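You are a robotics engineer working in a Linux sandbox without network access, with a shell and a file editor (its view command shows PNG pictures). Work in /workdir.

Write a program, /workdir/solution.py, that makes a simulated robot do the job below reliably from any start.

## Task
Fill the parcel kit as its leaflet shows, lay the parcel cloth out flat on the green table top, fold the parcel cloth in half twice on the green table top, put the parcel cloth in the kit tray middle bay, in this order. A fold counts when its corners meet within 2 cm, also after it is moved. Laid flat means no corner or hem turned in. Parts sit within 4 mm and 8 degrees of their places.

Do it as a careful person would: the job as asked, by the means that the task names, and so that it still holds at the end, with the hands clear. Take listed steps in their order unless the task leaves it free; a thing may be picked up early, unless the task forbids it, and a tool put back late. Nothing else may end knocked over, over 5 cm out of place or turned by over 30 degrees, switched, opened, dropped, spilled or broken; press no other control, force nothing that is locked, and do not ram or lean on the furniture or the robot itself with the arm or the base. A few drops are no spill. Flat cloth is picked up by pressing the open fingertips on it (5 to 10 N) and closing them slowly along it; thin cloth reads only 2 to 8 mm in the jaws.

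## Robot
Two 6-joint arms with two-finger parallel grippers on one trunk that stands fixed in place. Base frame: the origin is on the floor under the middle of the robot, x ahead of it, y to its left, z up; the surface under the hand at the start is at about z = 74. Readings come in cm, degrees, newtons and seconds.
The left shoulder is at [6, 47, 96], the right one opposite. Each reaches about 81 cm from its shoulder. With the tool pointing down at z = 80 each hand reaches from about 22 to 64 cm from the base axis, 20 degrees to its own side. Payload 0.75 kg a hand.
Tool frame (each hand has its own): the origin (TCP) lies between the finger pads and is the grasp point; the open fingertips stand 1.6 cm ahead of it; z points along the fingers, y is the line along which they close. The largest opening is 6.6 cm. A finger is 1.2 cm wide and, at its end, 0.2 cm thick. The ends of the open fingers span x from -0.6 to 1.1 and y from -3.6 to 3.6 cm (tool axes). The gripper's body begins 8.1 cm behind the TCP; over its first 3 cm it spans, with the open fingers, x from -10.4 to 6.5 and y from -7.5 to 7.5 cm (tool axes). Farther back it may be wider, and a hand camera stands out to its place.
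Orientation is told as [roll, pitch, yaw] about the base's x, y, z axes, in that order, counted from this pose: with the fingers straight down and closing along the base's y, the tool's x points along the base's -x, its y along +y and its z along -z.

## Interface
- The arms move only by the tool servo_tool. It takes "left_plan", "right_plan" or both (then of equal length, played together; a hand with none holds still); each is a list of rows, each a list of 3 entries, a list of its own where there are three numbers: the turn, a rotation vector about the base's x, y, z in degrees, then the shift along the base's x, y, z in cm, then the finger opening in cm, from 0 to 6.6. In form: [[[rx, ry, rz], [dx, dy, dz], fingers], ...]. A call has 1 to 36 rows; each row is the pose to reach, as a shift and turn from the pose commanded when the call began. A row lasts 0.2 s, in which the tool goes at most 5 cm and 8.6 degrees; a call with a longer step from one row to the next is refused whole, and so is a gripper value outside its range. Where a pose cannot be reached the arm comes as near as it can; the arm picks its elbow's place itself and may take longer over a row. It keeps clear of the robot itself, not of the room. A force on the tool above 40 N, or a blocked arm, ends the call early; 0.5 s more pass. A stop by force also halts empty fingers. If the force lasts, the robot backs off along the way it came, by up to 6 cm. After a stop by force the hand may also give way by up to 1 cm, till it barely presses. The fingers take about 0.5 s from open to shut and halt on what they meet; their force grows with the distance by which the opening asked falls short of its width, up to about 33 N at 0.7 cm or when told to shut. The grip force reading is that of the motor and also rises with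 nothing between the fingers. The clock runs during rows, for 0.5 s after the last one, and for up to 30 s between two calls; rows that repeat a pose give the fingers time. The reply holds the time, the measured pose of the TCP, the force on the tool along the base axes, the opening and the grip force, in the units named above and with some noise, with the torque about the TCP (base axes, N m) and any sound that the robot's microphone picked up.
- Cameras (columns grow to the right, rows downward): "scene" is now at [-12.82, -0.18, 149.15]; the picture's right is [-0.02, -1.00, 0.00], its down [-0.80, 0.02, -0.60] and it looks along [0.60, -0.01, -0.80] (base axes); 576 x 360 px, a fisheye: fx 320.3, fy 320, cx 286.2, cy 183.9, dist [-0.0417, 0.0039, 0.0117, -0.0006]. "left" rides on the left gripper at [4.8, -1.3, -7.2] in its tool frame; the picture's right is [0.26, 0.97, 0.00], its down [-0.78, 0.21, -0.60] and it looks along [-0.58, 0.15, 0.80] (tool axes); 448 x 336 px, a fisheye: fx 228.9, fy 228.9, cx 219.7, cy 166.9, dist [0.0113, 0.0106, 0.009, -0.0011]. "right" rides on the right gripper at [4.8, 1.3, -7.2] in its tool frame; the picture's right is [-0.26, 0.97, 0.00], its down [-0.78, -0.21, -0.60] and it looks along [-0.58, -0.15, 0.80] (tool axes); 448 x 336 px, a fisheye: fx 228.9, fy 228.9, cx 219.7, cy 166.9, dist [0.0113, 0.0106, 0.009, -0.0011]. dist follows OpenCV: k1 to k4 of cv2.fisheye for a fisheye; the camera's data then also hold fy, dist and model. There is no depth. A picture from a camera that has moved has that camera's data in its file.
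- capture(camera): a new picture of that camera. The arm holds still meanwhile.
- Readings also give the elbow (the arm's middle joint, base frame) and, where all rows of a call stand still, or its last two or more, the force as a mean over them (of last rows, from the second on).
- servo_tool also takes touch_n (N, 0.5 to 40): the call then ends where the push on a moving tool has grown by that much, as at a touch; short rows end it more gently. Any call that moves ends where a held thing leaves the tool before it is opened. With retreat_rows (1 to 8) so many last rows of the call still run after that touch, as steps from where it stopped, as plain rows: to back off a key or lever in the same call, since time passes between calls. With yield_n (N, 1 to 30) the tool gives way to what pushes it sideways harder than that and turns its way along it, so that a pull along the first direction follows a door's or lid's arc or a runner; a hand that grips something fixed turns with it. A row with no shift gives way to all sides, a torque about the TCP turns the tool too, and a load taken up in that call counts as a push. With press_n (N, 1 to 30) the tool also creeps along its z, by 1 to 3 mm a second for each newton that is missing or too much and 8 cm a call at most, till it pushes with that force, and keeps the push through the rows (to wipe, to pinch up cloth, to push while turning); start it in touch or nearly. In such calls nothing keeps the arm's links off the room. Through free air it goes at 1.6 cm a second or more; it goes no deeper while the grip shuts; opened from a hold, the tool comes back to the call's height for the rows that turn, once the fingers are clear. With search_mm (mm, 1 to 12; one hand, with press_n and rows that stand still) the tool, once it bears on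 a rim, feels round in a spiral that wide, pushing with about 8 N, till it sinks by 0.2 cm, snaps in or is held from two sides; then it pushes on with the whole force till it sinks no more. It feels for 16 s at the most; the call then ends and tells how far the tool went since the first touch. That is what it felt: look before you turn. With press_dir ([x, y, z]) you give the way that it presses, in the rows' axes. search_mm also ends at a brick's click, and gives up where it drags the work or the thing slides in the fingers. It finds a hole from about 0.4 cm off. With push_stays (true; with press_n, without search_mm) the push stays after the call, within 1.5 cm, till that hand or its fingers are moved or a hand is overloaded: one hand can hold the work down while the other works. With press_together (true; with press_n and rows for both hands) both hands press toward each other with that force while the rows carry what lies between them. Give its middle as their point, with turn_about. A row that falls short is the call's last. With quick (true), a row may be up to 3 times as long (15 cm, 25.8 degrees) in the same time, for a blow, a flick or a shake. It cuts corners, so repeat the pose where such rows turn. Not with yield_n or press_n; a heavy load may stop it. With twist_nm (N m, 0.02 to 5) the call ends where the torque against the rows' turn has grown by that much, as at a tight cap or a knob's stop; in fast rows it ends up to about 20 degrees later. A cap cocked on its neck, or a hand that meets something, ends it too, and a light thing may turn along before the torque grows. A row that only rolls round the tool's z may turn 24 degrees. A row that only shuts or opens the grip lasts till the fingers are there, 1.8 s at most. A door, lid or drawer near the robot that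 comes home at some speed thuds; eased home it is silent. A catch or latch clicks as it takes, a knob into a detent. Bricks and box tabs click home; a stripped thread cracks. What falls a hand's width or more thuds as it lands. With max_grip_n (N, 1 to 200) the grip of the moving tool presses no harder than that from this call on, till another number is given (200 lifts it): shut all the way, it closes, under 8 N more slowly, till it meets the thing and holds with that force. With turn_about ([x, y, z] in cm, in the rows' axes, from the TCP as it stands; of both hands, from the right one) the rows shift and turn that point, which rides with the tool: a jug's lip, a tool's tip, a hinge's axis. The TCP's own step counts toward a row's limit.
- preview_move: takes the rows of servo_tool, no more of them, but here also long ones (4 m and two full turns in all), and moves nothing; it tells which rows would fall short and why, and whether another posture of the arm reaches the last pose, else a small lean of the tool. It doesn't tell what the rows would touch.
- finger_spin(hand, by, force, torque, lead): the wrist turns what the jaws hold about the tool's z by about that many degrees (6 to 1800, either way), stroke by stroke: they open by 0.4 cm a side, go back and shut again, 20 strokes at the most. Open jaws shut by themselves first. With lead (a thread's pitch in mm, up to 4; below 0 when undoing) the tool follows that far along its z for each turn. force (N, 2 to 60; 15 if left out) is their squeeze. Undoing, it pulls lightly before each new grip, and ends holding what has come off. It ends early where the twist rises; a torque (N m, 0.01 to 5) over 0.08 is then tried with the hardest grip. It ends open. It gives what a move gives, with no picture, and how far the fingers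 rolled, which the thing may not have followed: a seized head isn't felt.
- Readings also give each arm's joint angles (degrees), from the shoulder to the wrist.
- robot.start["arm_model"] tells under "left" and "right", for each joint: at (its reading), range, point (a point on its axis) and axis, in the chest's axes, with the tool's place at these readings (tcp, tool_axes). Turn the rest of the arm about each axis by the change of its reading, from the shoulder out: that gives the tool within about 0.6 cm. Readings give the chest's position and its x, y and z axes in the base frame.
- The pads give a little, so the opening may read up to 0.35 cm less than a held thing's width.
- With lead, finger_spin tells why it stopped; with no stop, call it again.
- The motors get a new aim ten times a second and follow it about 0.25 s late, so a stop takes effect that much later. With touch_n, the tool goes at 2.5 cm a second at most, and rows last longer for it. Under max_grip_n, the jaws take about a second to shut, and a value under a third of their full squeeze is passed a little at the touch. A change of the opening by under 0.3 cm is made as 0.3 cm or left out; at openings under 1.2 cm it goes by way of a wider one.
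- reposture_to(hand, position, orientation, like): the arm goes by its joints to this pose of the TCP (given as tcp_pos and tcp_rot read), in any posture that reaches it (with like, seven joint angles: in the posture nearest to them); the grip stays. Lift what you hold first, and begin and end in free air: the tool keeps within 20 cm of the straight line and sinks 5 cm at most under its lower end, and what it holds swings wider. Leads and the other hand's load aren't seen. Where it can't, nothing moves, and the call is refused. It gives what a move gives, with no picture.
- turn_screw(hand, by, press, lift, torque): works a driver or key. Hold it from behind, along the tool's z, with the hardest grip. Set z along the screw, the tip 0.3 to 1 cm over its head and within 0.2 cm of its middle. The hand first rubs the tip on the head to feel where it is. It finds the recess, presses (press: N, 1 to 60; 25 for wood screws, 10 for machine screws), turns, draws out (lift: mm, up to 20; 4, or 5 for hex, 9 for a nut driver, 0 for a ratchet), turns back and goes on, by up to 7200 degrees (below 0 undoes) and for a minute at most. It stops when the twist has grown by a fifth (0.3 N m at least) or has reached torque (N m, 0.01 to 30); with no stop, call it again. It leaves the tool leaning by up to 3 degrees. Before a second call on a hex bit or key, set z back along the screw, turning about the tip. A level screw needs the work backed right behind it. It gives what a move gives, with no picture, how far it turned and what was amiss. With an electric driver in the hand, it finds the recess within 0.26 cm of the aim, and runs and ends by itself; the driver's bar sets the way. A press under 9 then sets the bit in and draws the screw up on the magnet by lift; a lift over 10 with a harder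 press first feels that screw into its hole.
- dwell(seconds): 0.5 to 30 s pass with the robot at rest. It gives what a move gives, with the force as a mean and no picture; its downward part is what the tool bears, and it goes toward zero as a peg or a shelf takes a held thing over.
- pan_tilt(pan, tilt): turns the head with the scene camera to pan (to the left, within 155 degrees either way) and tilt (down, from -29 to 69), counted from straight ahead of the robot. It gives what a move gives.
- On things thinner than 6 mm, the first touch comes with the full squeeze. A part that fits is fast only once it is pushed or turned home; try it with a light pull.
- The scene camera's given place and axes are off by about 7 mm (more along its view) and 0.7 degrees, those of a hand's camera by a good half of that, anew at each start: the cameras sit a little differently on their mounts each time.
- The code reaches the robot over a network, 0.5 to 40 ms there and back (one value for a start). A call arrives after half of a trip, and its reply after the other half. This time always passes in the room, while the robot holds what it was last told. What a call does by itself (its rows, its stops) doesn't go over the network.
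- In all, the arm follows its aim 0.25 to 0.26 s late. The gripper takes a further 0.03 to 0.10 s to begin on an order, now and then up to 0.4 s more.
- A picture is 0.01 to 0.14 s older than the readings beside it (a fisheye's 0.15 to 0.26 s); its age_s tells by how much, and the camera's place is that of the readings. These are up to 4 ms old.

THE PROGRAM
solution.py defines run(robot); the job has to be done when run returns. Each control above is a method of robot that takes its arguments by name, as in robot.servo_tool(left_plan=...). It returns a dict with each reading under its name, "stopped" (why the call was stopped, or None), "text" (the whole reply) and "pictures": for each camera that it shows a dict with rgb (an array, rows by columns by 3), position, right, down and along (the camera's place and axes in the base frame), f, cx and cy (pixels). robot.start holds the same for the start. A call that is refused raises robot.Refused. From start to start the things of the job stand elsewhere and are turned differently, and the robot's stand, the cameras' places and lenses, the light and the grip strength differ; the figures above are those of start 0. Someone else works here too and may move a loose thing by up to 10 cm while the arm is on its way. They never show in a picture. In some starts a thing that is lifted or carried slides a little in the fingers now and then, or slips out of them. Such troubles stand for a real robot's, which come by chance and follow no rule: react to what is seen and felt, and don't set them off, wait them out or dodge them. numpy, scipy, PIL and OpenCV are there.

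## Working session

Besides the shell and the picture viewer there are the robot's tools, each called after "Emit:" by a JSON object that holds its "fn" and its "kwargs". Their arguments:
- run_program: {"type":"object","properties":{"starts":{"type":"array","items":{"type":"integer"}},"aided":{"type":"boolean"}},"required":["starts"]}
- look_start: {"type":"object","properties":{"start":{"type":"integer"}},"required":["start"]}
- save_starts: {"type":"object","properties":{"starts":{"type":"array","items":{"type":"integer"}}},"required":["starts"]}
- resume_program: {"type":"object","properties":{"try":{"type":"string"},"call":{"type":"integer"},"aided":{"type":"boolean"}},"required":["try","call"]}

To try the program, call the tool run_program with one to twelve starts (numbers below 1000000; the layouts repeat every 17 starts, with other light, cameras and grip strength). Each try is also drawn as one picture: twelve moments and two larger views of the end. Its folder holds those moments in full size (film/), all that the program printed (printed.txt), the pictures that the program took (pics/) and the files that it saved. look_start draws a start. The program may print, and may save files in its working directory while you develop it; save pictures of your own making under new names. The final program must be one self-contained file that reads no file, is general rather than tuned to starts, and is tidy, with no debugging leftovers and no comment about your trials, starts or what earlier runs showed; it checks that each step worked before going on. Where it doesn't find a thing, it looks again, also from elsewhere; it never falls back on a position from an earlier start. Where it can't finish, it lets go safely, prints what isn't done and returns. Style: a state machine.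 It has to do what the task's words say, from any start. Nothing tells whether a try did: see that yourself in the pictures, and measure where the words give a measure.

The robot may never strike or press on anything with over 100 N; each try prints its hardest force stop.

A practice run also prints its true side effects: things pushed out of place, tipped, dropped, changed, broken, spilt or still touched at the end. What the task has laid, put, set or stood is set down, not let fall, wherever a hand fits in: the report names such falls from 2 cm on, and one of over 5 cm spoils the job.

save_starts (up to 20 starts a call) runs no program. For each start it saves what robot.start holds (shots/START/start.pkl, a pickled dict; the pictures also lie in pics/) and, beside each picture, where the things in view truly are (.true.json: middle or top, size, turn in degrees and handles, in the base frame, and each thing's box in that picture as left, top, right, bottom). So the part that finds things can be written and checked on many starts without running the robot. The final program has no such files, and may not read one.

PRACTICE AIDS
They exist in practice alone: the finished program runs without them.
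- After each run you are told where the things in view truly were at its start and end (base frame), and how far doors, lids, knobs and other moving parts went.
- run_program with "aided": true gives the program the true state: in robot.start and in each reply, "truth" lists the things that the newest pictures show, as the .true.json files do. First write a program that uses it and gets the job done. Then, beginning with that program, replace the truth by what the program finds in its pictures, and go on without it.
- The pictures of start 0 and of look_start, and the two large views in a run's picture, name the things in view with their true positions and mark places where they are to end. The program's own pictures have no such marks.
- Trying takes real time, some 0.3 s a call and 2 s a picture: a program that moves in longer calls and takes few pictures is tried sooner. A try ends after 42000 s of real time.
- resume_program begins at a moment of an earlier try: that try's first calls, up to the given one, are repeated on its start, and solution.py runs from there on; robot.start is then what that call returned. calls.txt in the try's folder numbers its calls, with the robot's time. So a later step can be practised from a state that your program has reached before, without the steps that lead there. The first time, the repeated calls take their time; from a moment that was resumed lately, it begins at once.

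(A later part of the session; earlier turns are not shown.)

```bash
cd /workdir && cat src/c_calib.py src/e_find.py
```

```text
# ---------------------------------------------------------------- calibration

class Calibration:
    """Joint offsets and camera mounts, fitted to sightings of the tray and the blocks."""

    def __init__(self, arms, scene):
        self.arms = arms
        self.mounts = [arm.mount for arm in arms]
        self.given_scene = self.scene = scene
        self.spread = np.r_[np.tile([1.5, 2, 2, 3.5, 3, 4] + [0.4] * 6, 2), [0.7] * 6]
        self.errors = np.zeros(30)
        self.forget()

    def forget(self):
        self.marks, self.sightings, self.misfit = {}, [], np.zeros(0)

    def frame(self, view):
        return view.arm.fk(view.q + view.arm.offsets) @ view.arm.mount if view.arm else self.scene

    def add(self, view, shape, fit):
        floor = np.diag([0.08] * 3 + [0.03] * 3) ** 2
        doubt = inv(fit.information / 0.6 ** 2 + 1e-3 * np.eye(6)) + floor
        self.marks.setdefault(shape, pose([*pos(fit.T)[:2], shape.top], turn(2, heading(fit.T[:, 0]))))
        self.sightings.append((view, view.frame, shape, fit.T, np.linalg.cholesky(inv(doubt)).T))

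    def adopt(self, x):
        self.errors = x[:30]
        for arm, mount, e in zip(self.arms, self.mounts, x[:24].reshape(2, 12)):
            arm.offsets, arm.mount = e[:6], mount @ pose(e[9:], rot(e[6:9]))
        self.scene = self.given_scene @ pose(x[27:30], rot(x[24:27]))
        for shape, (mx, my, yaw) in zip(list(self.marks), x[30:].reshape(-1, 3)):
            self.marks[shape] = pose([mx, my, shape.top], turn(2, yaw))

    def solve(self):
        views, frames, shapes, seen, weights = zip(*self.sightings)
        frames, seen, weights = np.array(frames), np.array(seen), np.array(weights)

        def misses(x):
            self.adopt(x)
            cameras = {view: self.frame(view) for view in set(views)}
            T = frames @ inv(np.array([cameras[v] for v in views])) @ np.array([self.marks[s] for s in shapes])
            E = T[:, :3, :3] @ seen[:, :3, :3].swapaxes(1, 2)
            spin = np.degrees(E[:, (2, 0, 1), (1, 2, 0)] - E[:, (1, 2, 0), (2, 0, 1)]) / 2
            return np.einsum("nij,nj->ni", weights, np.hstack([spin, pos(T) - pos(seen)]))

        def residuals(x):
            r = misses(x)
            square = (r ** 2).sum(1, keepdims=True) + 1e-9
            return np.r_[(r * np.sqrt(scale * np.log1p(square / scale) / square)).ravel(), x[:30] / self.spread]

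        x = np.r_[self.errors, np.ravel([[*pos(T)[:2], heading(T[:, 0])] for T in self.marks.values()])]
        for scale in (2000, 12):
            x = least_squares(residuals, x, max_nfev=12).x
        self.misfit = norm(misses(x))
        for view in set(views):
            view.frame = self.frame(view)


# ---------------------------------------------------------------- finding things

class Finder:
    """Keeps the places of the things up to date."""

    SIGHTS = ((0, 20, 0, 32), (-85, 10, 0, 27), (-45, 35, 22, 30), (0, -12, 0, 26),
              (45, 35, -22, 30), (90, 10, 0, 27), (140, 5, 0, 28))
    LOOKOUTS = ((26, 0), (26, 22), (26, -22), (48, -14), (48, 10), (28, 45), (60, -10), (45, 40), (55, -40), (30, -60))
    LOW, HIGH = np.array([18.5, -80.0]), np.array([75.0, 66.0])

    def __init__(self, rig):
        self.rig = rig
        self.tray, self.black, self.pink, self.leaflet = map(Thing, (TRAY, BLACK, PINK, LEAFLET))
        self.parts = [Thing(shape) for shape in (REEL, REEL, BOTTLE, BOTTLE, CANDLE, CANDLE, WAX, WAX, SEAL)]
        self.cloth = Thing(None)
        rig.things = [self.tray, self.black, self.pink, self.leaflet, self.cloth] + self.parts
        self.scene = self.trace = None
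        self.front = 22.0

    def loose(self, things):
        return [t for t in things if not t.placed and all(t is not arm.load for arm in self.rig.arms)]

    def lose(self, thing):
        self.trace, thing.T = thing.middle, None

    def overview(self):
        """Looks over the table with the head's camera and notes what has been moved."""
        self.scene = self.rig.picture()
        score, T = LEAFLET.search(self.scene)
        if self.leaflet.T is None or (score > 0.36 and norm(pos(T) - pos(self.leaflet.T)) > 1.5):
            self.leaflet.T = T
        self.find_heap()
        for thing in self.loose([self.tray, self.black, self.pink]):
            fit = self.find_slab(thing, self.scene, 12)
            if fit and (thing.T is None or norm(pos(fit.T) - pos(thing.T)) > 1.5):
                self.lay(thing, fit.T)
        return self.scene

    def find_heap(self):
        chart = Chart(self.LOW - 4, self.HIGH + 4, 0.5)
        values, seen = chart.draw(self.scene, self.scene.share("cloth", "white", "tinted"), TABLE + 1)
        local = apply(inv(self.leaflet.T), on_table(chart.xy))
        seen &= (local[..., 0] < -1) | (np.abs(local[..., 1]) > LEAFLET.WIDTH / 2 + 1.5)
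        mask = largest(cv2.morphologyEx(np.uint8(seen & (values > 0.4)), cv2.MORPH_OPEN, np.ones((5, 5))), 5)
        if mask.sum() * chart.step ** 2 > 120:
            self.cloth.shape, self.cloth.T = Heap(chart, mask), np.eye(4)

    def find_front(self, views):
        """Notes where the table top begins."""
        chart = Chart((17.9, -40), (26, 40), 0.25)
        drawn = [chart.draw(view, view.share("table"), TABLE) for view in views if view.arm]
        green, seen = (sum(values * seen for values, seen in drawn).sum(1), sum(seen for _, seen in drawn).sum(1))
        rows = np.flatnonzero(green > 0.35 * seen + 10)
        if len(rows):
            self.front = chart.xy[rows[0], 0, 0]
        log('front', self.front, (green / (seen + 1)).round(1))  # DBG

    # ------------------------------------------------------------ the tray and the blocks

    def lay(self, thing, T):
        """Notes the level place of the tray or a block; what sits in it goes along."""
        top = thing.shape.top + 0.4 * (thing is not self.tray and TRAY.beside(self.tray.T, pos(T)) < 0)
        before, thing.T = thing.T, pose([*pos(T)[:2], top], turn(2, heading(T[:, 0])))
        if thing is self.tray and before is not None:
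            for other in self.rig.things:
                if other.placed:
                    other.T = thing.T @ inv(before) @ other.T

    def find_slab(self, thing, view, radius, slack=(0.7, 0.7, 3, 1.5, 1.5, 0.7), reaches=(5, 3, 2, 2), least=None):
        """The best fit near the last known place, or anywhere if there is none."""
        shape, T = thing.shape, thing.T
        if T is None:
            starts = shape.search([view], self.LOW, self.HIGH, shape.top, np.arange(-90, 90, 4))
        else:
            turns = np.arange(-3, 4) * min(1.0 * radius, 6) + heading(T[:, 0])
            starts = [T] + shape.search([view], pos(T) - radius, pos(T) + radius, T[2, 3], turns, 2)
        fit = max((Fit([view], shape, start, slack, reaches) for start in starts), key=lambda f: f.count)
        log('slab', shape.name, fit.count, fit.quality, fit.T)  # DBG
        least = least or (0.5 if view.arm else 0.38 if shape is TRAY else 0.6)
        return fit if fit.quality > least and fit.count > 100 * min(least, 0.5) else None

    def calibrate(self):
        """Looks at the tray and the blocks from many sides, and fits the arms' errors to what is seen."""
        rig, calibration = self.rig, self.rig.calibration
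        marks = (self.tray, self.black, self.pink)
        calibration.forget()
        views = [self.scene]

        def note(view):
            for thing in marks:
                if not view.arm or (view.sees(apply(thing.T, thing.shape.lines[:, :3])).mean() > 0.4
                                    and norm(pos(thing.T) - view.eye) < 70):
                    fit = self.find_slab(thing, view, 4, (4, 4, 4, 1.5, 1.5, 1.5), (10, 7, 4, 3, 2)) if view.arm \
                        else self.find_slab(thing, view, 2)
                    if fit:
                        calibration.add(view, thing.shape, fit)

        def sight(goals):
            goals = {arm: goal for arm, goal in goals.items() if goal is not None}
            rig.go_all(goals)
            for arm in goals:
                views.append(rig.picture(arm))
                note(views[-1])
            calibration.solve()
            for thing in marks:
                thing.T = calibration.marks.get(thing.shape, thing.T)

        note(self.scene)
        for k, (yaw, pitch, roll, distance) in enumerate(self.SIGHTS):
            goals = {}
            for arm in rig.arms:
                near = sorted(marks, key=lambda t: norm(pos(t.T) - arm.shoulder))
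                target = pos(near[k % 2 if near[0] is not self.tray else 0].T)
                facing = heading(target - arm.shoulder) + arm.sign * yaw
                goals[arm] = rig.viewpoint(arm, target, distance, facing + np.array([0, -15, 15]),
                                           (pitch, pitch - 12, pitch + 12), (arm.sign * roll,))
            sight(goals)
        for arm, thing in ((rig.right, min(marks[1:], key=lambda t: t.T[1, 3])), (rig.left, self.tray)):
            rig.park(rig.other(arm))
            for side in (-20, 20):
                facing = heading(pos(thing.T) - arm.shoulder) + side
                poses = (rig.viewpoint(arm, pos(thing.T), distance, facing + np.array([0, -10, 10]), (pitch,))
                         for distance in range(28, 65, 4) for pitch in (-20, -32, -44))
                sight({arm: next((T for T in poses if T is not None), None)})
        log('calibration', calibration.errors[:24].reshape(2, 12), calibration.errors[24:], calibration.misfit.round(1))  # DBG
        log('marks', *[t.T for t in marks])  # DBG
        for arm in rig.arms:
            misfits = [m for m, s in zip(calibration.misfit, calibration.sightings) if s[0].arm is arm]
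            if len(misfits) < 6 or np.percentile(misfits, 80) > 8:
                raise Retry(f"the {arm.name} camera's sightings do not agree")
        calibration.forget()
        self.find_front(views)
        return views

    # ------------------------------------------------------------ the small parts

    def free(self, spots, gap, ignore=()):
        points = on_table(spots, 1.0)
        free = ((spots > self.LOW) & (spots < self.HIGH)).all(1)
        for thing in self.loose([self.black, self.pink] + self.parts) + [self.leaflet]:
            if thing.T is not None and thing not in ignore:
                free &= thing.distance(points) > gap
        return free

    def vacant(self, outlines, thing):
        """Which of these outlines lie on the table, clear of everything but the thing itself."""
        others = [t for t in self.rig.things if t.T is not None and t is not thing]
        room = np.min([t.distance(on_table(outlines, 1.0)) for t in others] + [TRAY.beside(self.tray.T, outlines)], 0)
        return ((room > 1.5) & (outlines[..., 0] > self.front)).all(-1)

    def candidates(self, thing, views, spots, postures):
        spots = spots[self.free(spots, 0.5, [thing])]
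        outside = TRAY.beside(self.tray.T, spots) > 0.3
        middle_bay = (np.abs(apply(inv(self.tray.T), on_table(spots))[:, :2]) < (12, 9)).all(1)
        found = [entry for lying in postures for entry in thing.shape.search(views, spots[outside | middle_bay & lying], lying)]
        return sorted(found, key=lambda entry: -entry[0])

    def refine(self, thing, views, T):
        """Fits a part that rests on the table or in the tray."""
        shape = thing.shape
        if shape.sides == 4 and T[2, 2] > 0.9 and thing.T is not None and thing.standing:
            T = pose(pos(T), thing.T[:3, :3])
        if TRAY.beside(self.tray.T, apply(T, shape.length / 2 * Z)) < 0:
            T = shifted(T, 0.4 * Z)
        spin = 5 if T[2, 2] < 0.9 or shape.sides == 4 else 0.01
        middle = pose(apply(T, shape.length / 2 * Z))
        thing.T = Fit(views, shape, T, (0.01, 0.01, spin, 0.3, 0.3, 0.01), (6, 4, 2), middle).T

    def survey(self, views, postures=None):
        """Seeks the parts whose places are not known; tells whether all are known now."""
        spots = mesh(*(np.arange(a, b, 0.45) for a, b in zip(self.LOW, self.HIGH)))
        missing = [t for t in self.loose(self.parts) if t.T is None]
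        found = []
        for thing in {t.shape: t for t in missing}.values():
            found += [(score, T, thing.shape) for score, T in
                      self.candidates(thing, views, spots, postures or (thing.shape is WAX,))]
        log('survey', [(s.name, round(float(score), 2), pos(T)[:2].round(1).tolist()) for score, T, s in found])  # DBG
        for score, T, shape in sorted(found, key=lambda entry: -entry[0]):
            thing = next((t for t in missing if t.shape is shape and t.T is None), None)
            if thing and score > 0.42 and self.free(apply(T, shape.length / 2 * Z)[None, :2], 0.5)[0]:
                self.refine(thing, [view for view in views if view.arm] or views, T)
        return all(t.T is not None for t in missing)

    def look_around(self, views, postures=None, near=None):
        """Looks from more and more places until every loose part is found."""
        rig = self.rig
        lookouts = ([near[:2]] if near is not None else []) + list(self.LOOKOUTS)
        for spot in lookouts:
            if self.survey(views, postures):
                return True
            arm = min(rig.arms, key=lambda a: norm(a.shoulder[:2] - spot))
            goal = rig.viewpoint(arm, on_table(spot), 30)
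            if goal is not None:
                rig.park(rig.other(arm))
                rig.go(arm, goal)
                views = views[-19:] + [rig.picture(arm)]
        return self.survey(views, (False, True))

    def track(self, thing, views, fit=True):
        """Finds a loose part again, near its last place or some way off; tells whether it did."""
        shape, lying = thing.shape, not thing.standing
        here = shape.rate(views, thing.T[None])[0]
        found = self.candidates(thing, views, around(thing.middle, 1.2, 0.2), (lying,)) if fit else []
        if not fit and here > 0.3:
            return True
        if not found or found[0][0] < 0.5:
            wide = self.candidates(thing, views, around(thing.middle, 13, 0.35), (False, True))
            found = [entry for entry in wide if entry[0] > max(0.5, here + 0.3)] or found
        log('track', shape.name, here, [(round(float(s), 2), pos(T)[:2].round(1).tolist(), T[2, 2].round()) for s, T in found])  # DBG
        if not found or found[0][0] < 0.33:
            return False
        self.refine(thing, views, found[0][1])
        return True

    def refresh(self, view):
        """Follows the loose parts that this view shows not to be at their places any more."""
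        for thing in self.loose(self.parts):
            if thing.T is not None:
                value, weight = thing.shape.score(view, pos(thing.T)[None], thing.T[None, :3, 2])
                if weight[0] > 0.6 and value[0] < 0.1:
                    self.track(thing, [view], fit=False)


def largest(mask, closing):
    """The largest patch of a mask, without holes."""
    mask = cv2.morphologyEx(np.uint8(mask), cv2.MORPH_CLOSE, np.ones((closing, closing)))
    outlines = cv2.findContours(mask, cv2.RETR_EXTERNAL, cv2.CHAIN_APPROX_NONE)[0]
    filled = np.zeros_like(mask)
    if outlines:
        cv2.drawContours(filled, [max(outlines, key=cv2.contourArea)], 0, 1, -1)
    return filled > 0
```

```bash
cd /workdir && cat src/f_kit.py
```

```text
# ---------------------------------------------------------------- filling the kit

class Slot:
    """A place for a shape in a host, whose top is the rim of that place."""

    def __init__(self, shape, host, place):
        self.shape, self.host, self.place, self.thing = shape, host, place, None
        self.spins = np.arange(0, 360, 180 if isinstance(shape, Block) else 90 if shape.sides == 4 else 15)

    @property
    def T(self):
        return self.host.T @ pose(self.place)


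def lowest_tip(poses, opening=0.0):
    return apply(poses, mesh((-0.6, 1.1), (-opening / 2, opening / 2), [TIP]))[..., 2].min(-1)


def backed(poses, distance):
    return poses @ pose(-distance * Z)


def wide(shape):
    return min(OPEN, shape.width + 2.2)


def holds(arm, shape):
    return -shape.give < arm.width - shape.width < 0.35


def grasps(shape, T):
    """Tool poses that hold a shape lying or standing at T, their costs, and a label for how it sits in the hand."""
    if isinstance(shape, Block):
        along, yaw, pitch = mesh(np.arange(-8, 9, 2), (0, 180), (-40, -25, -12, 0, 12, 25, 35)).T
        poses = pose(along[:, None] * X, tool(yaw, pitch))
        poses[:, 2, 3] = (-1.1 if T[2, 3] > shape.top + 0.2 else -1.7) - lowest_tip(poses)
        return T @ poses, np.abs(along) / 3 + np.abs(pitch - 5) / 40, np.arange(len(poses))
    if T[2, 2] > 0.9:
        yaws = heading(T[:, 0]) + np.arange(0, 360, 90 if shape.sides == 4 else 15)
        yaw, pitch = mesh(yaws, np.arange(-75, 46, 15)).T
        poses = pose(apply(T, shape.grip * Z), tool(yaw, pitch)) @ pose((-0.2, 0, -0.3))
        return poses, (pitch / 30) ** 2 + 0.3 * (pitch < 0), pitch
    height, yaw, pitch, roll = mesh((shape.grip - 0.7, shape.length / 2 + 0.5), heading(T[:, 2]) + np.array([0, 180]),
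                                    (-60, -45, -35, -20, 0, 20, 35), (0, -12, 12, -24, 24)).T
    poses = pose(apply(T, height[:, None] * Z), tool(yaw, 0, roll) @ turn(1, pitch)) @ pose((-0.2, 0, -0.7))
    surface = T[2, 3] - shape.profile[0, 1]
    sunk = np.maximum(0, surface + 0.25 - lowest_tip(poses, 0.8 * wide(shape)))
    poses[:, :3, 3] += sunk[:, None] * (Z + np.tan(np.radians(roll))[:, None] * -turn(2, yaw)[..., 1])
    costs = np.abs(pitch) / 90 + (shape.grip - height) / 8 + (roll / 12) ** 2
    return poses, costs, 1000 * height + yaw + pitch / 1000


def gripped(shape, held):
    """The pose in the hand once the fingers have squared it up."""
    axis = held[:3, 0 if isinstance(shape, Block) else 2]
    R = swing(axis, unit(axis * (1, 0, 1))) @ held[:3, :3]
    if isinstance(shape, Block):
        R = swing(R[:, 1], np.sign(R[1, 1]) * Y) @ R
    elif shape.sides == 4:
        R = R @ turn(2, wrap(heading(R[1]), 90))
    return pose(pos(held) * (1, 0, 1), R)


def carried(shape, before, after):
    """The level move that takes a shape from one pose to the other, or None if it is a large one."""
    if abs(before[2, 2] - after[2, 2]) > 0.3:
        return None
    if isinstance(shape, Block):
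        centre, spin = np.zeros(3), wrap(heading(after[:, 0]) - heading(before[:, 0]), 180)
    elif before[2, 2] < 0.9:
        centre = shape.length / 2 * Z
        spin = wrap(heading(after[:, 2]) - heading(before[:, 2]), 180 if shape.reversible else 360)
    else:
        centre, spin = np.zeros(3), wrap(heading(after[:, 0]) - heading(before[:, 0]), 90) * (shape.sides == 4)
    a, b = apply(before, centre), apply(after, centre)
    return pose(b, turn(2, spin)) @ pose(-a) if norm(b - a) < 1.5 and abs(spin) < 20 else None


class Kit:
    """Takes the blocks and parts and seats them, in the leaflet's order."""

    def __init__(self, rig, finder):
        self.rig, self.finder = rig, finder
        self.slots = [Slot(shape, finder.tray, (0, side * TRAY.SIDE_BAY, TRAY.FLOOR + 4))
                      for shape, side in ((BLACK, 1), (PINK, -1))]
        for shape, block, holes in ((REEL, finder.black, (0, 3)), (BOTTLE, finder.black, (1, 2)),
                                    (CANDLE, finder.pink, (0, 4)), (WAX, finder.pink, (1, 3)), (SEAL, finder.pink, (2,))):
            self.slots += [Slot(shape, block, (block.shape.holes[k][0], 0, -4)) for k in holes]

    @property
    def slot(self):
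        return next((slot for slot in self.slots if not slot.thing), None)

    # ------------------------------------------------------------ planning

    def effort(self, arm, poses, starts, opening, ignore):
        """What it costs to bring the tool from starts to poses; infinite where it cannot."""
        (q, margin), (q_start, margin_start) = arm.ik(poses), arm.ik(starts)
        margin = np.minimum(margin, margin_start)
        able = (margin > 1) & (np.abs(q - q_start).max(-1) < 60)
        gaps = np.full(len(poses), np.inf)
        for share in (0, 0.25, 1):
            if able.any():
                ways = shifted(poses[able], share * (pos(starts) - pos(poses))[able])
                gaps[able] = np.minimum(gaps[able], self.rig.clearance(arm, ways, opening, ignore, alone=True))
                able &= gaps > 0.05
        return np.where(able, 1.2 * np.maximum(0, 1.8 - gaps) ** 2 + np.maximum(0, 1 - margin / 10)
                        + np.abs(q[:, 5] - arm.joints[5]) / 250, np.inf)

    def picks(self, arm, thing):
        """The best (cost, tool pose, pose in the hand) for each way to hold the thing, cheapest first."""
        shape, best = thing.shape, {}
        variants = [thing.T]
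        if not thing.standing and shape.reversible:
            variants.append(thing.T @ pose(shape.length * Z, turn(0, 180)))
        for k, T in enumerate(variants):
            poses, costs, labels = grasps(shape, T)
            costs = costs + self.effort(arm, poses, backed(poses, 7), wide(shape), [thing])
            for n in np.argsort(costs)[:np.isfinite(costs).sum()]:
                if (k, labels[n]) not in best:
                    best[k, labels[n]] = costs[n], poses[n], gripped(shape, inv(poses[n]) @ T)
        return sorted(best.values(), key=lambda entry: entry[0])

    def seat_pose(self, held, spins):
        poses = self.slot.T @ pose(R=turn(2, spins)) @ inv(held)
        poses[..., 2, 3] += np.maximum(0.05, self.slot.host.T[2, 3] + 0.25 - lowest_tip(poses))
        return poses

    def seating(self, helds):
        """For each pose in the right hand, the cost and the spin of the best way to seat it."""
        slot = self.slot
        poses = self.seat_pose(np.array(helds)[:, None], slot.spins).reshape(-1, 4, 4)
        costs = self.effort(self.rig.right, poses, shifted(poses, 7 * Z), min(OPEN, slot.shape.width + 1.0),
                            [slot.host, self.finder.tray])
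        costs = (costs + 20 * (poses[:, 2, 2] > -0.75)).reshape(len(helds), -1)
        return costs.min(1), slot.spins[costs.argmin(1)]

    def free_spots(self, thing):
        """Spots on the table for a thing, their costs and the room around them, best first."""
        finder = self.finder
        spots = mesh(np.arange(24, 58, 1.5), np.arange(-45, 45, 1.5))
        others = [t for t in self.rig.things if t.T is not None and t is not thing]
        room = np.min([t.distance(on_table(spots, 1.0)) for t in others] + [TRAY.beside(finder.tray.T, spots)], 0)
        room = np.minimum(room, spots[:, 0] - finder.front + 3)
        reach = norm(spots - self.rig.right.shoulder[:2])
        costs = (np.maximum(0, reach - 55) / 4 + 3 * (reach > 68) + np.maximum(0, 7 - room) ** 2 / 8
                 + np.maximum(0, 29 - spots[:, 0]) / 6 + norm(spots - thing.middle[:2]) / 100)
        if thing.shape is not self.slot.shape:
            costs += 5 * (norm(spots - thing.middle[:2]) < 10)
        order = np.argsort(np.where(room > 2.8, costs, np.inf))[:(room > 2.8).sum()]
        return spots[order], costs[order], room[order]

    def staging(self, arm, thing, held, free):
        """The cost and the thing's pose for the best free spot from which the right hand can take it."""
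        shape, (spots, costs, room) = thing.shape, free
        postures = [(0, 2.8, pose(4 * Z))] if isinstance(shape, Block) else [
            (0, 2.8, np.eye(4)), (8, 6.5, shifted(shape.lying((0, 0), 0), -TABLE * Z))]
        for extra, need, posture in postures:
            grasp = posture @ inv(held)
            if grasp[2, 2] > -0.2 or lowest_tip(grasp) < 0:
                continue
            roomy = np.flatnonzero(room > need)
            for batch in (roomy[:12], roomy[12:80:2], roomy[80::4]):
                index, spins = mesh(batch, np.arange(0, 360, 15)).T
                places = pose(on_table(spots[index]), turn(2, spins))
                able = np.flatnonzero(arm.ik(places @ grasp)[1] > 4)
                if isinstance(shape, Block):
                    able = able[self.finder.vacant(apply(places[able] @ posture, shape.skin)[..., :2], thing)]
                able = able[::1 + len(able) // 150]
                poses = places[able] @ grasp
                total = costs[index[able]] + self.effort(arm, poses, backed(poses, 7), wide(shape), [thing])
                if np.isfinite(total).any():
                    return extra + total.min(), places[able[total.argmin()]] @ posture
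        return np.inf, None

    def handover(self, block, left_ways):
        """The best (cost, left way, block's pose in the air, pose in the right hand) for passing a block on."""
        left, right = self.rig.arms
        poses, costs, _ = grasps(block.shape, np.eye(4))
        costs = costs + self.seating(inv(poses))[0]
        x, y, z, yaw = mesh((33, 29, 38), (0, -5, 5), (93, 97), np.arange(0, 360, 22.5)).T
        stages = pose(np.c_[x, y, z], turn(2, yaw))
        takers = [(costs[k], poses[k], right.hand(poses[k]), right.ik(stages @ poses[k])[1] > 1)
                  for k in np.argsort(costs)[:np.isfinite(costs).sum()]]
        givers = [(way, left.hand(inv(way[2])), left.ik(stages @ inv(way[2]))[1] > 1) for way in left_ways]
        pairs = sorted(itertools.product(givers, takers), key=lambda pair: pair[0][0][0] + pair[1][0])
        for (way, left_hand, left_able), (cost, taking, right_hand, right_able) in pairs:
            giving, near = inv(way[2]), stages[left_able & right_able]
            if not len(near) or norm(pos(giving) - pos(taking)) < 5 or apart(left_hand, right_hand) < 2.5:
                continue
            efforts = sum(self.effort(arm, near @ T, backed(near @ T, 8), OPEN, [block])
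                          for arm, T in ((left, giving), (right, taking)))
            for k in np.argsort(efforts)[:4]:
                if np.isfinite(efforts[k]) and apart(left.balls(near[k] @ giving, OPEN),
                                                     right.balls(near[k] @ taking, OPEN)) > 2.2:
                    return way[0] + cost + efforts[k], way, near[k], inv(taking)
        return np.inf, None, None, None

    def plan(self, thing):
        """The cheapest (cost, arm, tool pose, next state) with which to take a thing."""
        left, right = self.rig.arms
        wanted = thing.shape is self.slot.shape
        detour = 4 * thing.standing + 6 * thing.handled
        ways = {right: self.picks(right, thing)}
        plans = [(np.inf, None, None, None)]
        if wanted and thing.standing and ways[right]:
            extras = self.seating([held for _, _, held in ways[right]])[0]
            plans += [(cost + extra, right, T, "seat") for (cost, T, _), extra in zip(ways[right], extras)]
        best = min(plans, key=lambda p: p[0])
        if best[0] < max(detour, 1):
            return best
        ways[left] = self.picks(left, thing)
        if wanted and isinstance(thing.shape, Block):
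            cost, way, _, _ = self.handover(thing, ways[left])
            if cost + 2 < best[0]:
                best = (cost + 2, left, way[1], "pass on")
            detour += 20
        free = self.free_spots(thing)
        for cost, T, held, arm in sorted((way + (arm,) for arm in ways for way in ways[arm]), key=lambda w: w[0])[:40]:
            if cost + detour + 0.5 < best[0]:
                total = cost + detour + self.staging(arm, thing, held, free)[0]
                best = min(best, (total, arm, T, "set down"), key=lambda p: p[0])
        return best

    def choose(self):
        """The thing to take next and its plan: one for the next slot, or else one that stands in its way."""
        loose = [t for t in self.finder.loose([self.finder.black, self.finder.pink] + self.finder.parts)
                 if t.T is not None]
        wanted = sorted((t for t in loose if t.shape is self.slot.shape),
                        key=lambda t: norm(t.middle - self.rig.right.shoulder) + 30 * (not t.standing))
        if not wanted:
            raise Retry(f"no {self.slot.shape.name} is in sight")
        neighbours = sorted((t for t in loose if t not in wanted), key=lambda t: t.distance(wanted[0].middle))
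        for thing in wanted + neighbours[:3]:
            plan = self.plan(thing)
            log('plan', thing.shape.name, thing.T, plan[0], plan[1] and plan[1].name, plan[2:])  # DBG
            if plan[1]:
                return thing, plan
        raise Retry(f"no hand can get at the {self.slot.shape.name}")

    # ------------------------------------------------------------ taking

    def spot(self, thing, view):
        """Measures where a thing on the table is now."""
        finder = self.finder
        if isinstance(thing.shape, Part):
            return finder.track(thing, [view])
        fit = (finder.find_slab(thing, view, 1, (0.3, 0.3, 2, 0.5, 0.5, 0.1), least=0.33)
               or finder.find_slab(thing, view, 12, (0.3, 0.3, 2, 1.5, 1.5, 0.1), least=0.33))
        if fit:
            finder.lay(thing, fit.T)
        return bool(fit)

    def take(self):
        """Picks up the next thing; tells what is to be done with it."""
        rig = self.rig
        thing, (_, arm, grasp, errand) = self.choose()
        shape = thing.shape
        rig.park(rig.other(arm))
        arm.grip = wide(shape)
        rig.go(arm, backed(grasp, 7))
        for _ in range(3):
            before, view = thing.T, rig.picture(arm)
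            if not self.spot(thing, view):
                snap('lost', view, [(shape, before)])  # DBG
                self.finder.lose(thing)
                raise Retry(f"the {shape.name} is not where it was")
            log('spot', shape.name, thing.T, pos(thing.T) - pos(before), dbg.truth(thing), 'grasp', grasp)  # DBG
            snap('spot', view, [(shape, thing.T)])  # DBG
            self.finder.refresh(view)
            change = carried(shape, before, thing.T)
            if change is None:
                return "take"
            grasp = change @ grasp
            if norm(apply(change, thing.middle) - thing.middle) < 0.6:
                break
        if not np.isfinite(self.effort(arm, grasp[None], backed(grasp, 4)[None], wide(shape), [thing])[0]):
            return "take"
        rig.slide(arm, backed(grasp, 4), grasp, step=2.0)
        self.grip(arm, thing)
        rig.slide(arm, shifted(arm.tcp, 5 * Z), step=2.0)
        self.inspect(arm)
        return errand

    def grip(self, arm, thing):
        self.rig.fingers({arm: 0}, thing.shape.squeeze)
        log('grip', thing.shape.name, arm.width, thing.shape.width, arm.force)  # DBG
        if not holds(arm, thing.shape):
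            width = arm.width
            self.let_go(arm, wide(thing.shape))
            raise Retry(f"the fingers shut to {width} cm, not on the {thing.shape.name}")
        T = thing.T
        if not thing.standing and thing.shape.reversible and apply(inv(T), pos(arm.tcp))[2] < thing.shape.length / 2:
            T = T @ pose(thing.shape.length * Z, turn(0, 180))
        arm.load = thing
        arm.held = arm.taken = gripped(thing.shape, inv(arm.tcp) @ T)

    def let_go(self, arm, opening, away=7):
        self.rig.fingers({arm: opening})
        arm.load = None
        self.rig.slide(arm, backed(arm.tcp, away), step=2.0)

    def inspect(self, arm):
        """Measures how the load sits in the fingers; gives the view, with the load hidden."""
        thing, tcp = arm.load, arm.tcp
        shape = thing.shape
        if not holds(arm, shape):
            raise Retry(f"the {shape.name} has left the fingers")
        view = self.rig.picture(arm)
        T = tcp @ arm.taken
        if isinstance(shape, Block):
            shape = shape.squashed(arm.width)
            starts = [tcp @ pose((x, 0, z), turn(1, tilt)) @ arm.taken
                      for x, z, tilt in ((0, 0, 0), (0, 0.6, 0), (0, 0, 6), (0, 0, -6), (0.7, 0, 0), (-0.7, 0, 0))]
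            firm, loose = (1, 1, 1, 0.2, 0.1, 0.1), (2, 4, 1.5, 0.5, 0.15, 0.4)
        else:
            x, z, tilt = mesh(np.linspace(-0.6, 0.6, 9), np.linspace(-0.5, 1.5, 9), np.linspace(-24, 24, 13)).T
            poses = tcp @ pose(np.c_[x, 0 * x, z], turn(1, tilt)) @ arm.taken
            scores = shape.rate([view], poses) - 0.03 * (np.abs(x) + np.abs(z) + np.abs(tilt) / 15)
            starts = [T, tcp @ arm.held] + [poses[k] for k in np.argsort(-scores)[:2]]
            firm, loose = (0.5, 0.7, 0.01, 0.1, 0.06, 0.05), (0.7, 4, 0.01, 0.25, 0.08, 0.5)
        fit = Fit([view], shape, T, firm, (5, 3, 2), tcp, 1.0)
        slipped = max((Fit([view], shape, start, loose, (8, 5, 3, 2), tcp) for start in starts), key=lambda f: f.count)
        log('inspect', shape.name, [(f.count, round(f.quality, 2), (pos(f.T) - pos(T)) @ tcp[:3, :3], rotvec(f.T[:3, :3] @ T[:3, :3].T) @ tcp[:3, :3]) for f in (fit, slipped)])  # DBG
        if slipped.quality > max(0.35, fit.quality + 0.13):
            fit, arm.taken = slipped, inv(tcp) @ slipped.T
        if fit.quality > 0.25:
            arm.held = inv(tcp) @ fit.T
        thing.T = tcp @ arm.held
        log('   held', fit is slipped, dbg.truth(thing))  # DBG
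        snap('inspect', view, [(shape, T), (shape, thing.T)]); keep('inspect%04d' % dbg.STATE['n'], (view.rgb, view.lens, view.frame, view.hidden, view.reference, tcp, T, shape.name, arm.width))  # DBG
        view.hide(apply(thing.T, shape.skin), 5)
        return view

    # ------------------------------------------------------------ passing on

    def pass_block(self):
        rig, (left, right) = self.rig, self.rig.arms
        block = left.load
        _, _, stage, held = self.handover(block, [(0, None, left.held)])
        if stage is None:
            raise Retry("the hands cannot meet on the block")
        rig.go(left, stage @ inv(left.held))
        self.inspect(left)
        right.grip = OPEN
        rig.go(right, backed(block.T @ inv(held), 7))
        view = rig.picture(right)
        fit = Fit([view], block.shape.squashed(left.width), block.T, (1, 1, 1, 0.3, 0.3, 0.2), (8, 5, 3, 2), trust=1.0)
        log('pass', fit.count, fit.quality, block.T, fit.T); snap('pass', view, [(block.shape.squashed(left.width), fit.T)])  # DBG
        if not holds(left, block.shape):
            raise Retry(f"the {block.shape.name} has left the fingers")
        block.T = fit.T if fit.quality > 0.35 else block.T
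        grasp = block.T @ inv(held)
        rig.slide(right, backed(grasp, 3), grasp, step=1.5)
        self.grip(right, block)
        self.let_go(left, OPEN, 8)
        rig.park(left)

    def set_down(self, arm):
        rig, thing = self.rig, arm.load
        _, target = self.staging(arm, thing, arm.held, self.free_spots(thing))
        if target is None:
            raise Retry(f"no free spot for the {thing.shape.name}")
        rig.go(arm, shifted(target @ inv(arm.held), 3 * Z))
        self.inspect(arm)
        goal = target @ inv(arm.held)
        rig.slide(arm, shifted(goal, 1.0 * Z), step=2.0)
        rig.slide(arm, goal, step=0.6, free=False)
        log('set down', target, pos(arm.tcp) - pos(goal), arm.force, goal)  # DBG
        thing.T = target
        thing.handled += thing.standing
        self.let_go(arm, wide(thing.shape))

    # ------------------------------------------------------------ seating

    def sight_host(self, arm):
        """Measures the load, and the place of what it goes into; tells whether that was found at rest."""
        host = self.slot.host
        view = self.inspect(arm)
        view.floor = host.T[2, 3] - 0.5
        for other in self.rig.things:
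            if other.placed and isinstance(other.shape, Part):
                view.hide(apply(other.T, other.shape.skin * (1.15, 1.15, 1)), 2)
        fit = Fit([view], host.shape, host.T, (0.3, 0.3, 0.7, 0.2, 0.2, 0.08), (6, 4, 2))
        log('host', fit.count, fit.quality, pos(fit.T) - pos(host.T), rotvec(fit.T[:3, :3] @ host.T[:3, :3].T), dbg.truth(host)); snap('host', view, [(host.shape, fit.T)])  # DBG
        if fit.quality < 0.3:
            fit = self.finder.find_slab(host, view, 3, (0.3, 0.3, 1.5, 0.5, 0.5, 0.08), least=0.3)
        if not fit:
            raise Retry(f"the {host.shape.name} is not where it was")
        moved = norm(pos(fit.T)[:2] - pos(host.T)[:2])
        self.finder.lay(host, fit.T)
        return moved < 0.7

    def seat(self):
        rig, arm, slot = self.rig, self.rig.right, self.slot
        thing = arm.load
        (cost,), (spin,) = self.seating([arm.held])
        if not np.isfinite(cost):
            raise Retry(f"the {slot.shape.name} sits badly in the hand")

        def over(height):
            """The tool pose with the load's lowest point so high above the rim."""
            T = self.seat_pose(arm.held, spin)
            return shifted(T, (slot.host.T[2, 3] + height - apply(T @ arm.held, slot.shape.skin)[:, 2].min()) * Z)

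        rig.go(arm, over(3.0))
        for _ in range(4):
            if self.sight_host(arm):
                rig.slide(arm, over(0.45), step=1.5)
                rig.settle(arm, over(0.45), pos(arm.held))
                if self.lower(arm, over(-0.7)) and self.lower(arm, self.seat_pose(arm.held, spin)):
                    break
            rig.slide(arm, over(3.0), step=1.5)
        else:
            raise Retry(f"the {slot.shape.name} does not go in")
        if not holds(arm, slot.shape):
            raise Retry(f"the {slot.shape.name} has left the fingers")
        thing.T = slot.T @ pose(R=turn(2, spin))
        rig.fingers({arm: slot.shape.width + 1.0})
        arm.load = None
        home = self.press(arm, thing) if isinstance(slot.shape, Block) else True
        rig.slide(arm, shifted(arm.tcp, 6 * Z), step=2.0)
        if not (home and self.shows(thing, rig.picture(arm))):
            self.finder.lose(thing)
            raise Retry(f"the {slot.shape.name} is not seen in its place")
        thing.placed, slot.thing = True, thing
        log('seated', slot.shape.name, dbg.truth(thing))  # DBG

    def lower(self, arm, goal):
        """Lowers the tool; tells whether it got there."""
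        stopped = self.rig.follow({arm: self.rig.way(arm, [goal], 0.8)}, free=False)
        log('lower', pos(arm.tcp) - pos(goal), arm.force, arm.width)  # DBG
        return not stopped and arm.tcp[2, 3] - goal[2, 3] < 0.35

    def press(self, arm, block):
        """Pushes a block level with a fingertip on each side of its top; tells whether it is down."""
        touching = shifted(arm.tcp, (block.T[2, 3] - lowest_tip(arm.tcp)) * Z)
        self.rig.slide(arm, shifted(touching, 1.5 * Z), step=2.0)
        self.rig.fingers({arm: 4.0})
        self.lower(arm, shifted(touching, -0.3 * Z))
        return arm.tcp[2, 3] - touching[2, 3] < 0.4

    def shows(self, thing, view):
        """Whether this view shows the thing in the next slot."""
        shape = thing.shape
        view.floor = self.slot.host.T[2, 3]
        if isinstance(shape, Block):
            fit = Fit([view], shape, thing.T, (0.5, 0.3, 0.7, 0.2, 0.2, 0.1), (6, 4, 2))
            log('shows', fit.count, fit.quality, pos(fit.T) - pos(thing.T)); snap('shows', view, [(shape, fit.T)])  # DBG
            if fit.quality > 0.3:
                self.finder.lay(thing, fit.T)
            return fit.quality > 0.25
        value = shape.score(view, pos(thing.T)[None], thing.T[None, :3, 2])[0][0]
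        log('shows', shape.name, value); snap('shows', view, [(shape, thing.T)])  # DBG
        return value > 0.2

    def check_slot(self):
        """Looks whether a thing that was lost at the next slot sits in it after all."""
        rig, slot, finder = self.rig, self.slot, self.finder
        thing = next((t for t in rig.things if t.T is None and t.shape is slot.shape), None)
        if thing and finder.trace is not None and norm((finder.trace - pos(slot.T))[:2]) < 3:
            for pitch in (0, 25):
                goal = rig.viewpoint(rig.right, pos(slot.T) + 4 * Z, 22, pitches=(pitch, pitch - 10))
                if goal is not None and not slot.thing:
                    rig.go(rig.right, goal)
                    thing.T = slot.T
                    if self.shows(thing, rig.picture(rig.right)):
                        thing.placed, slot.thing = True, thing
                    else:
                        thing.T = None
```

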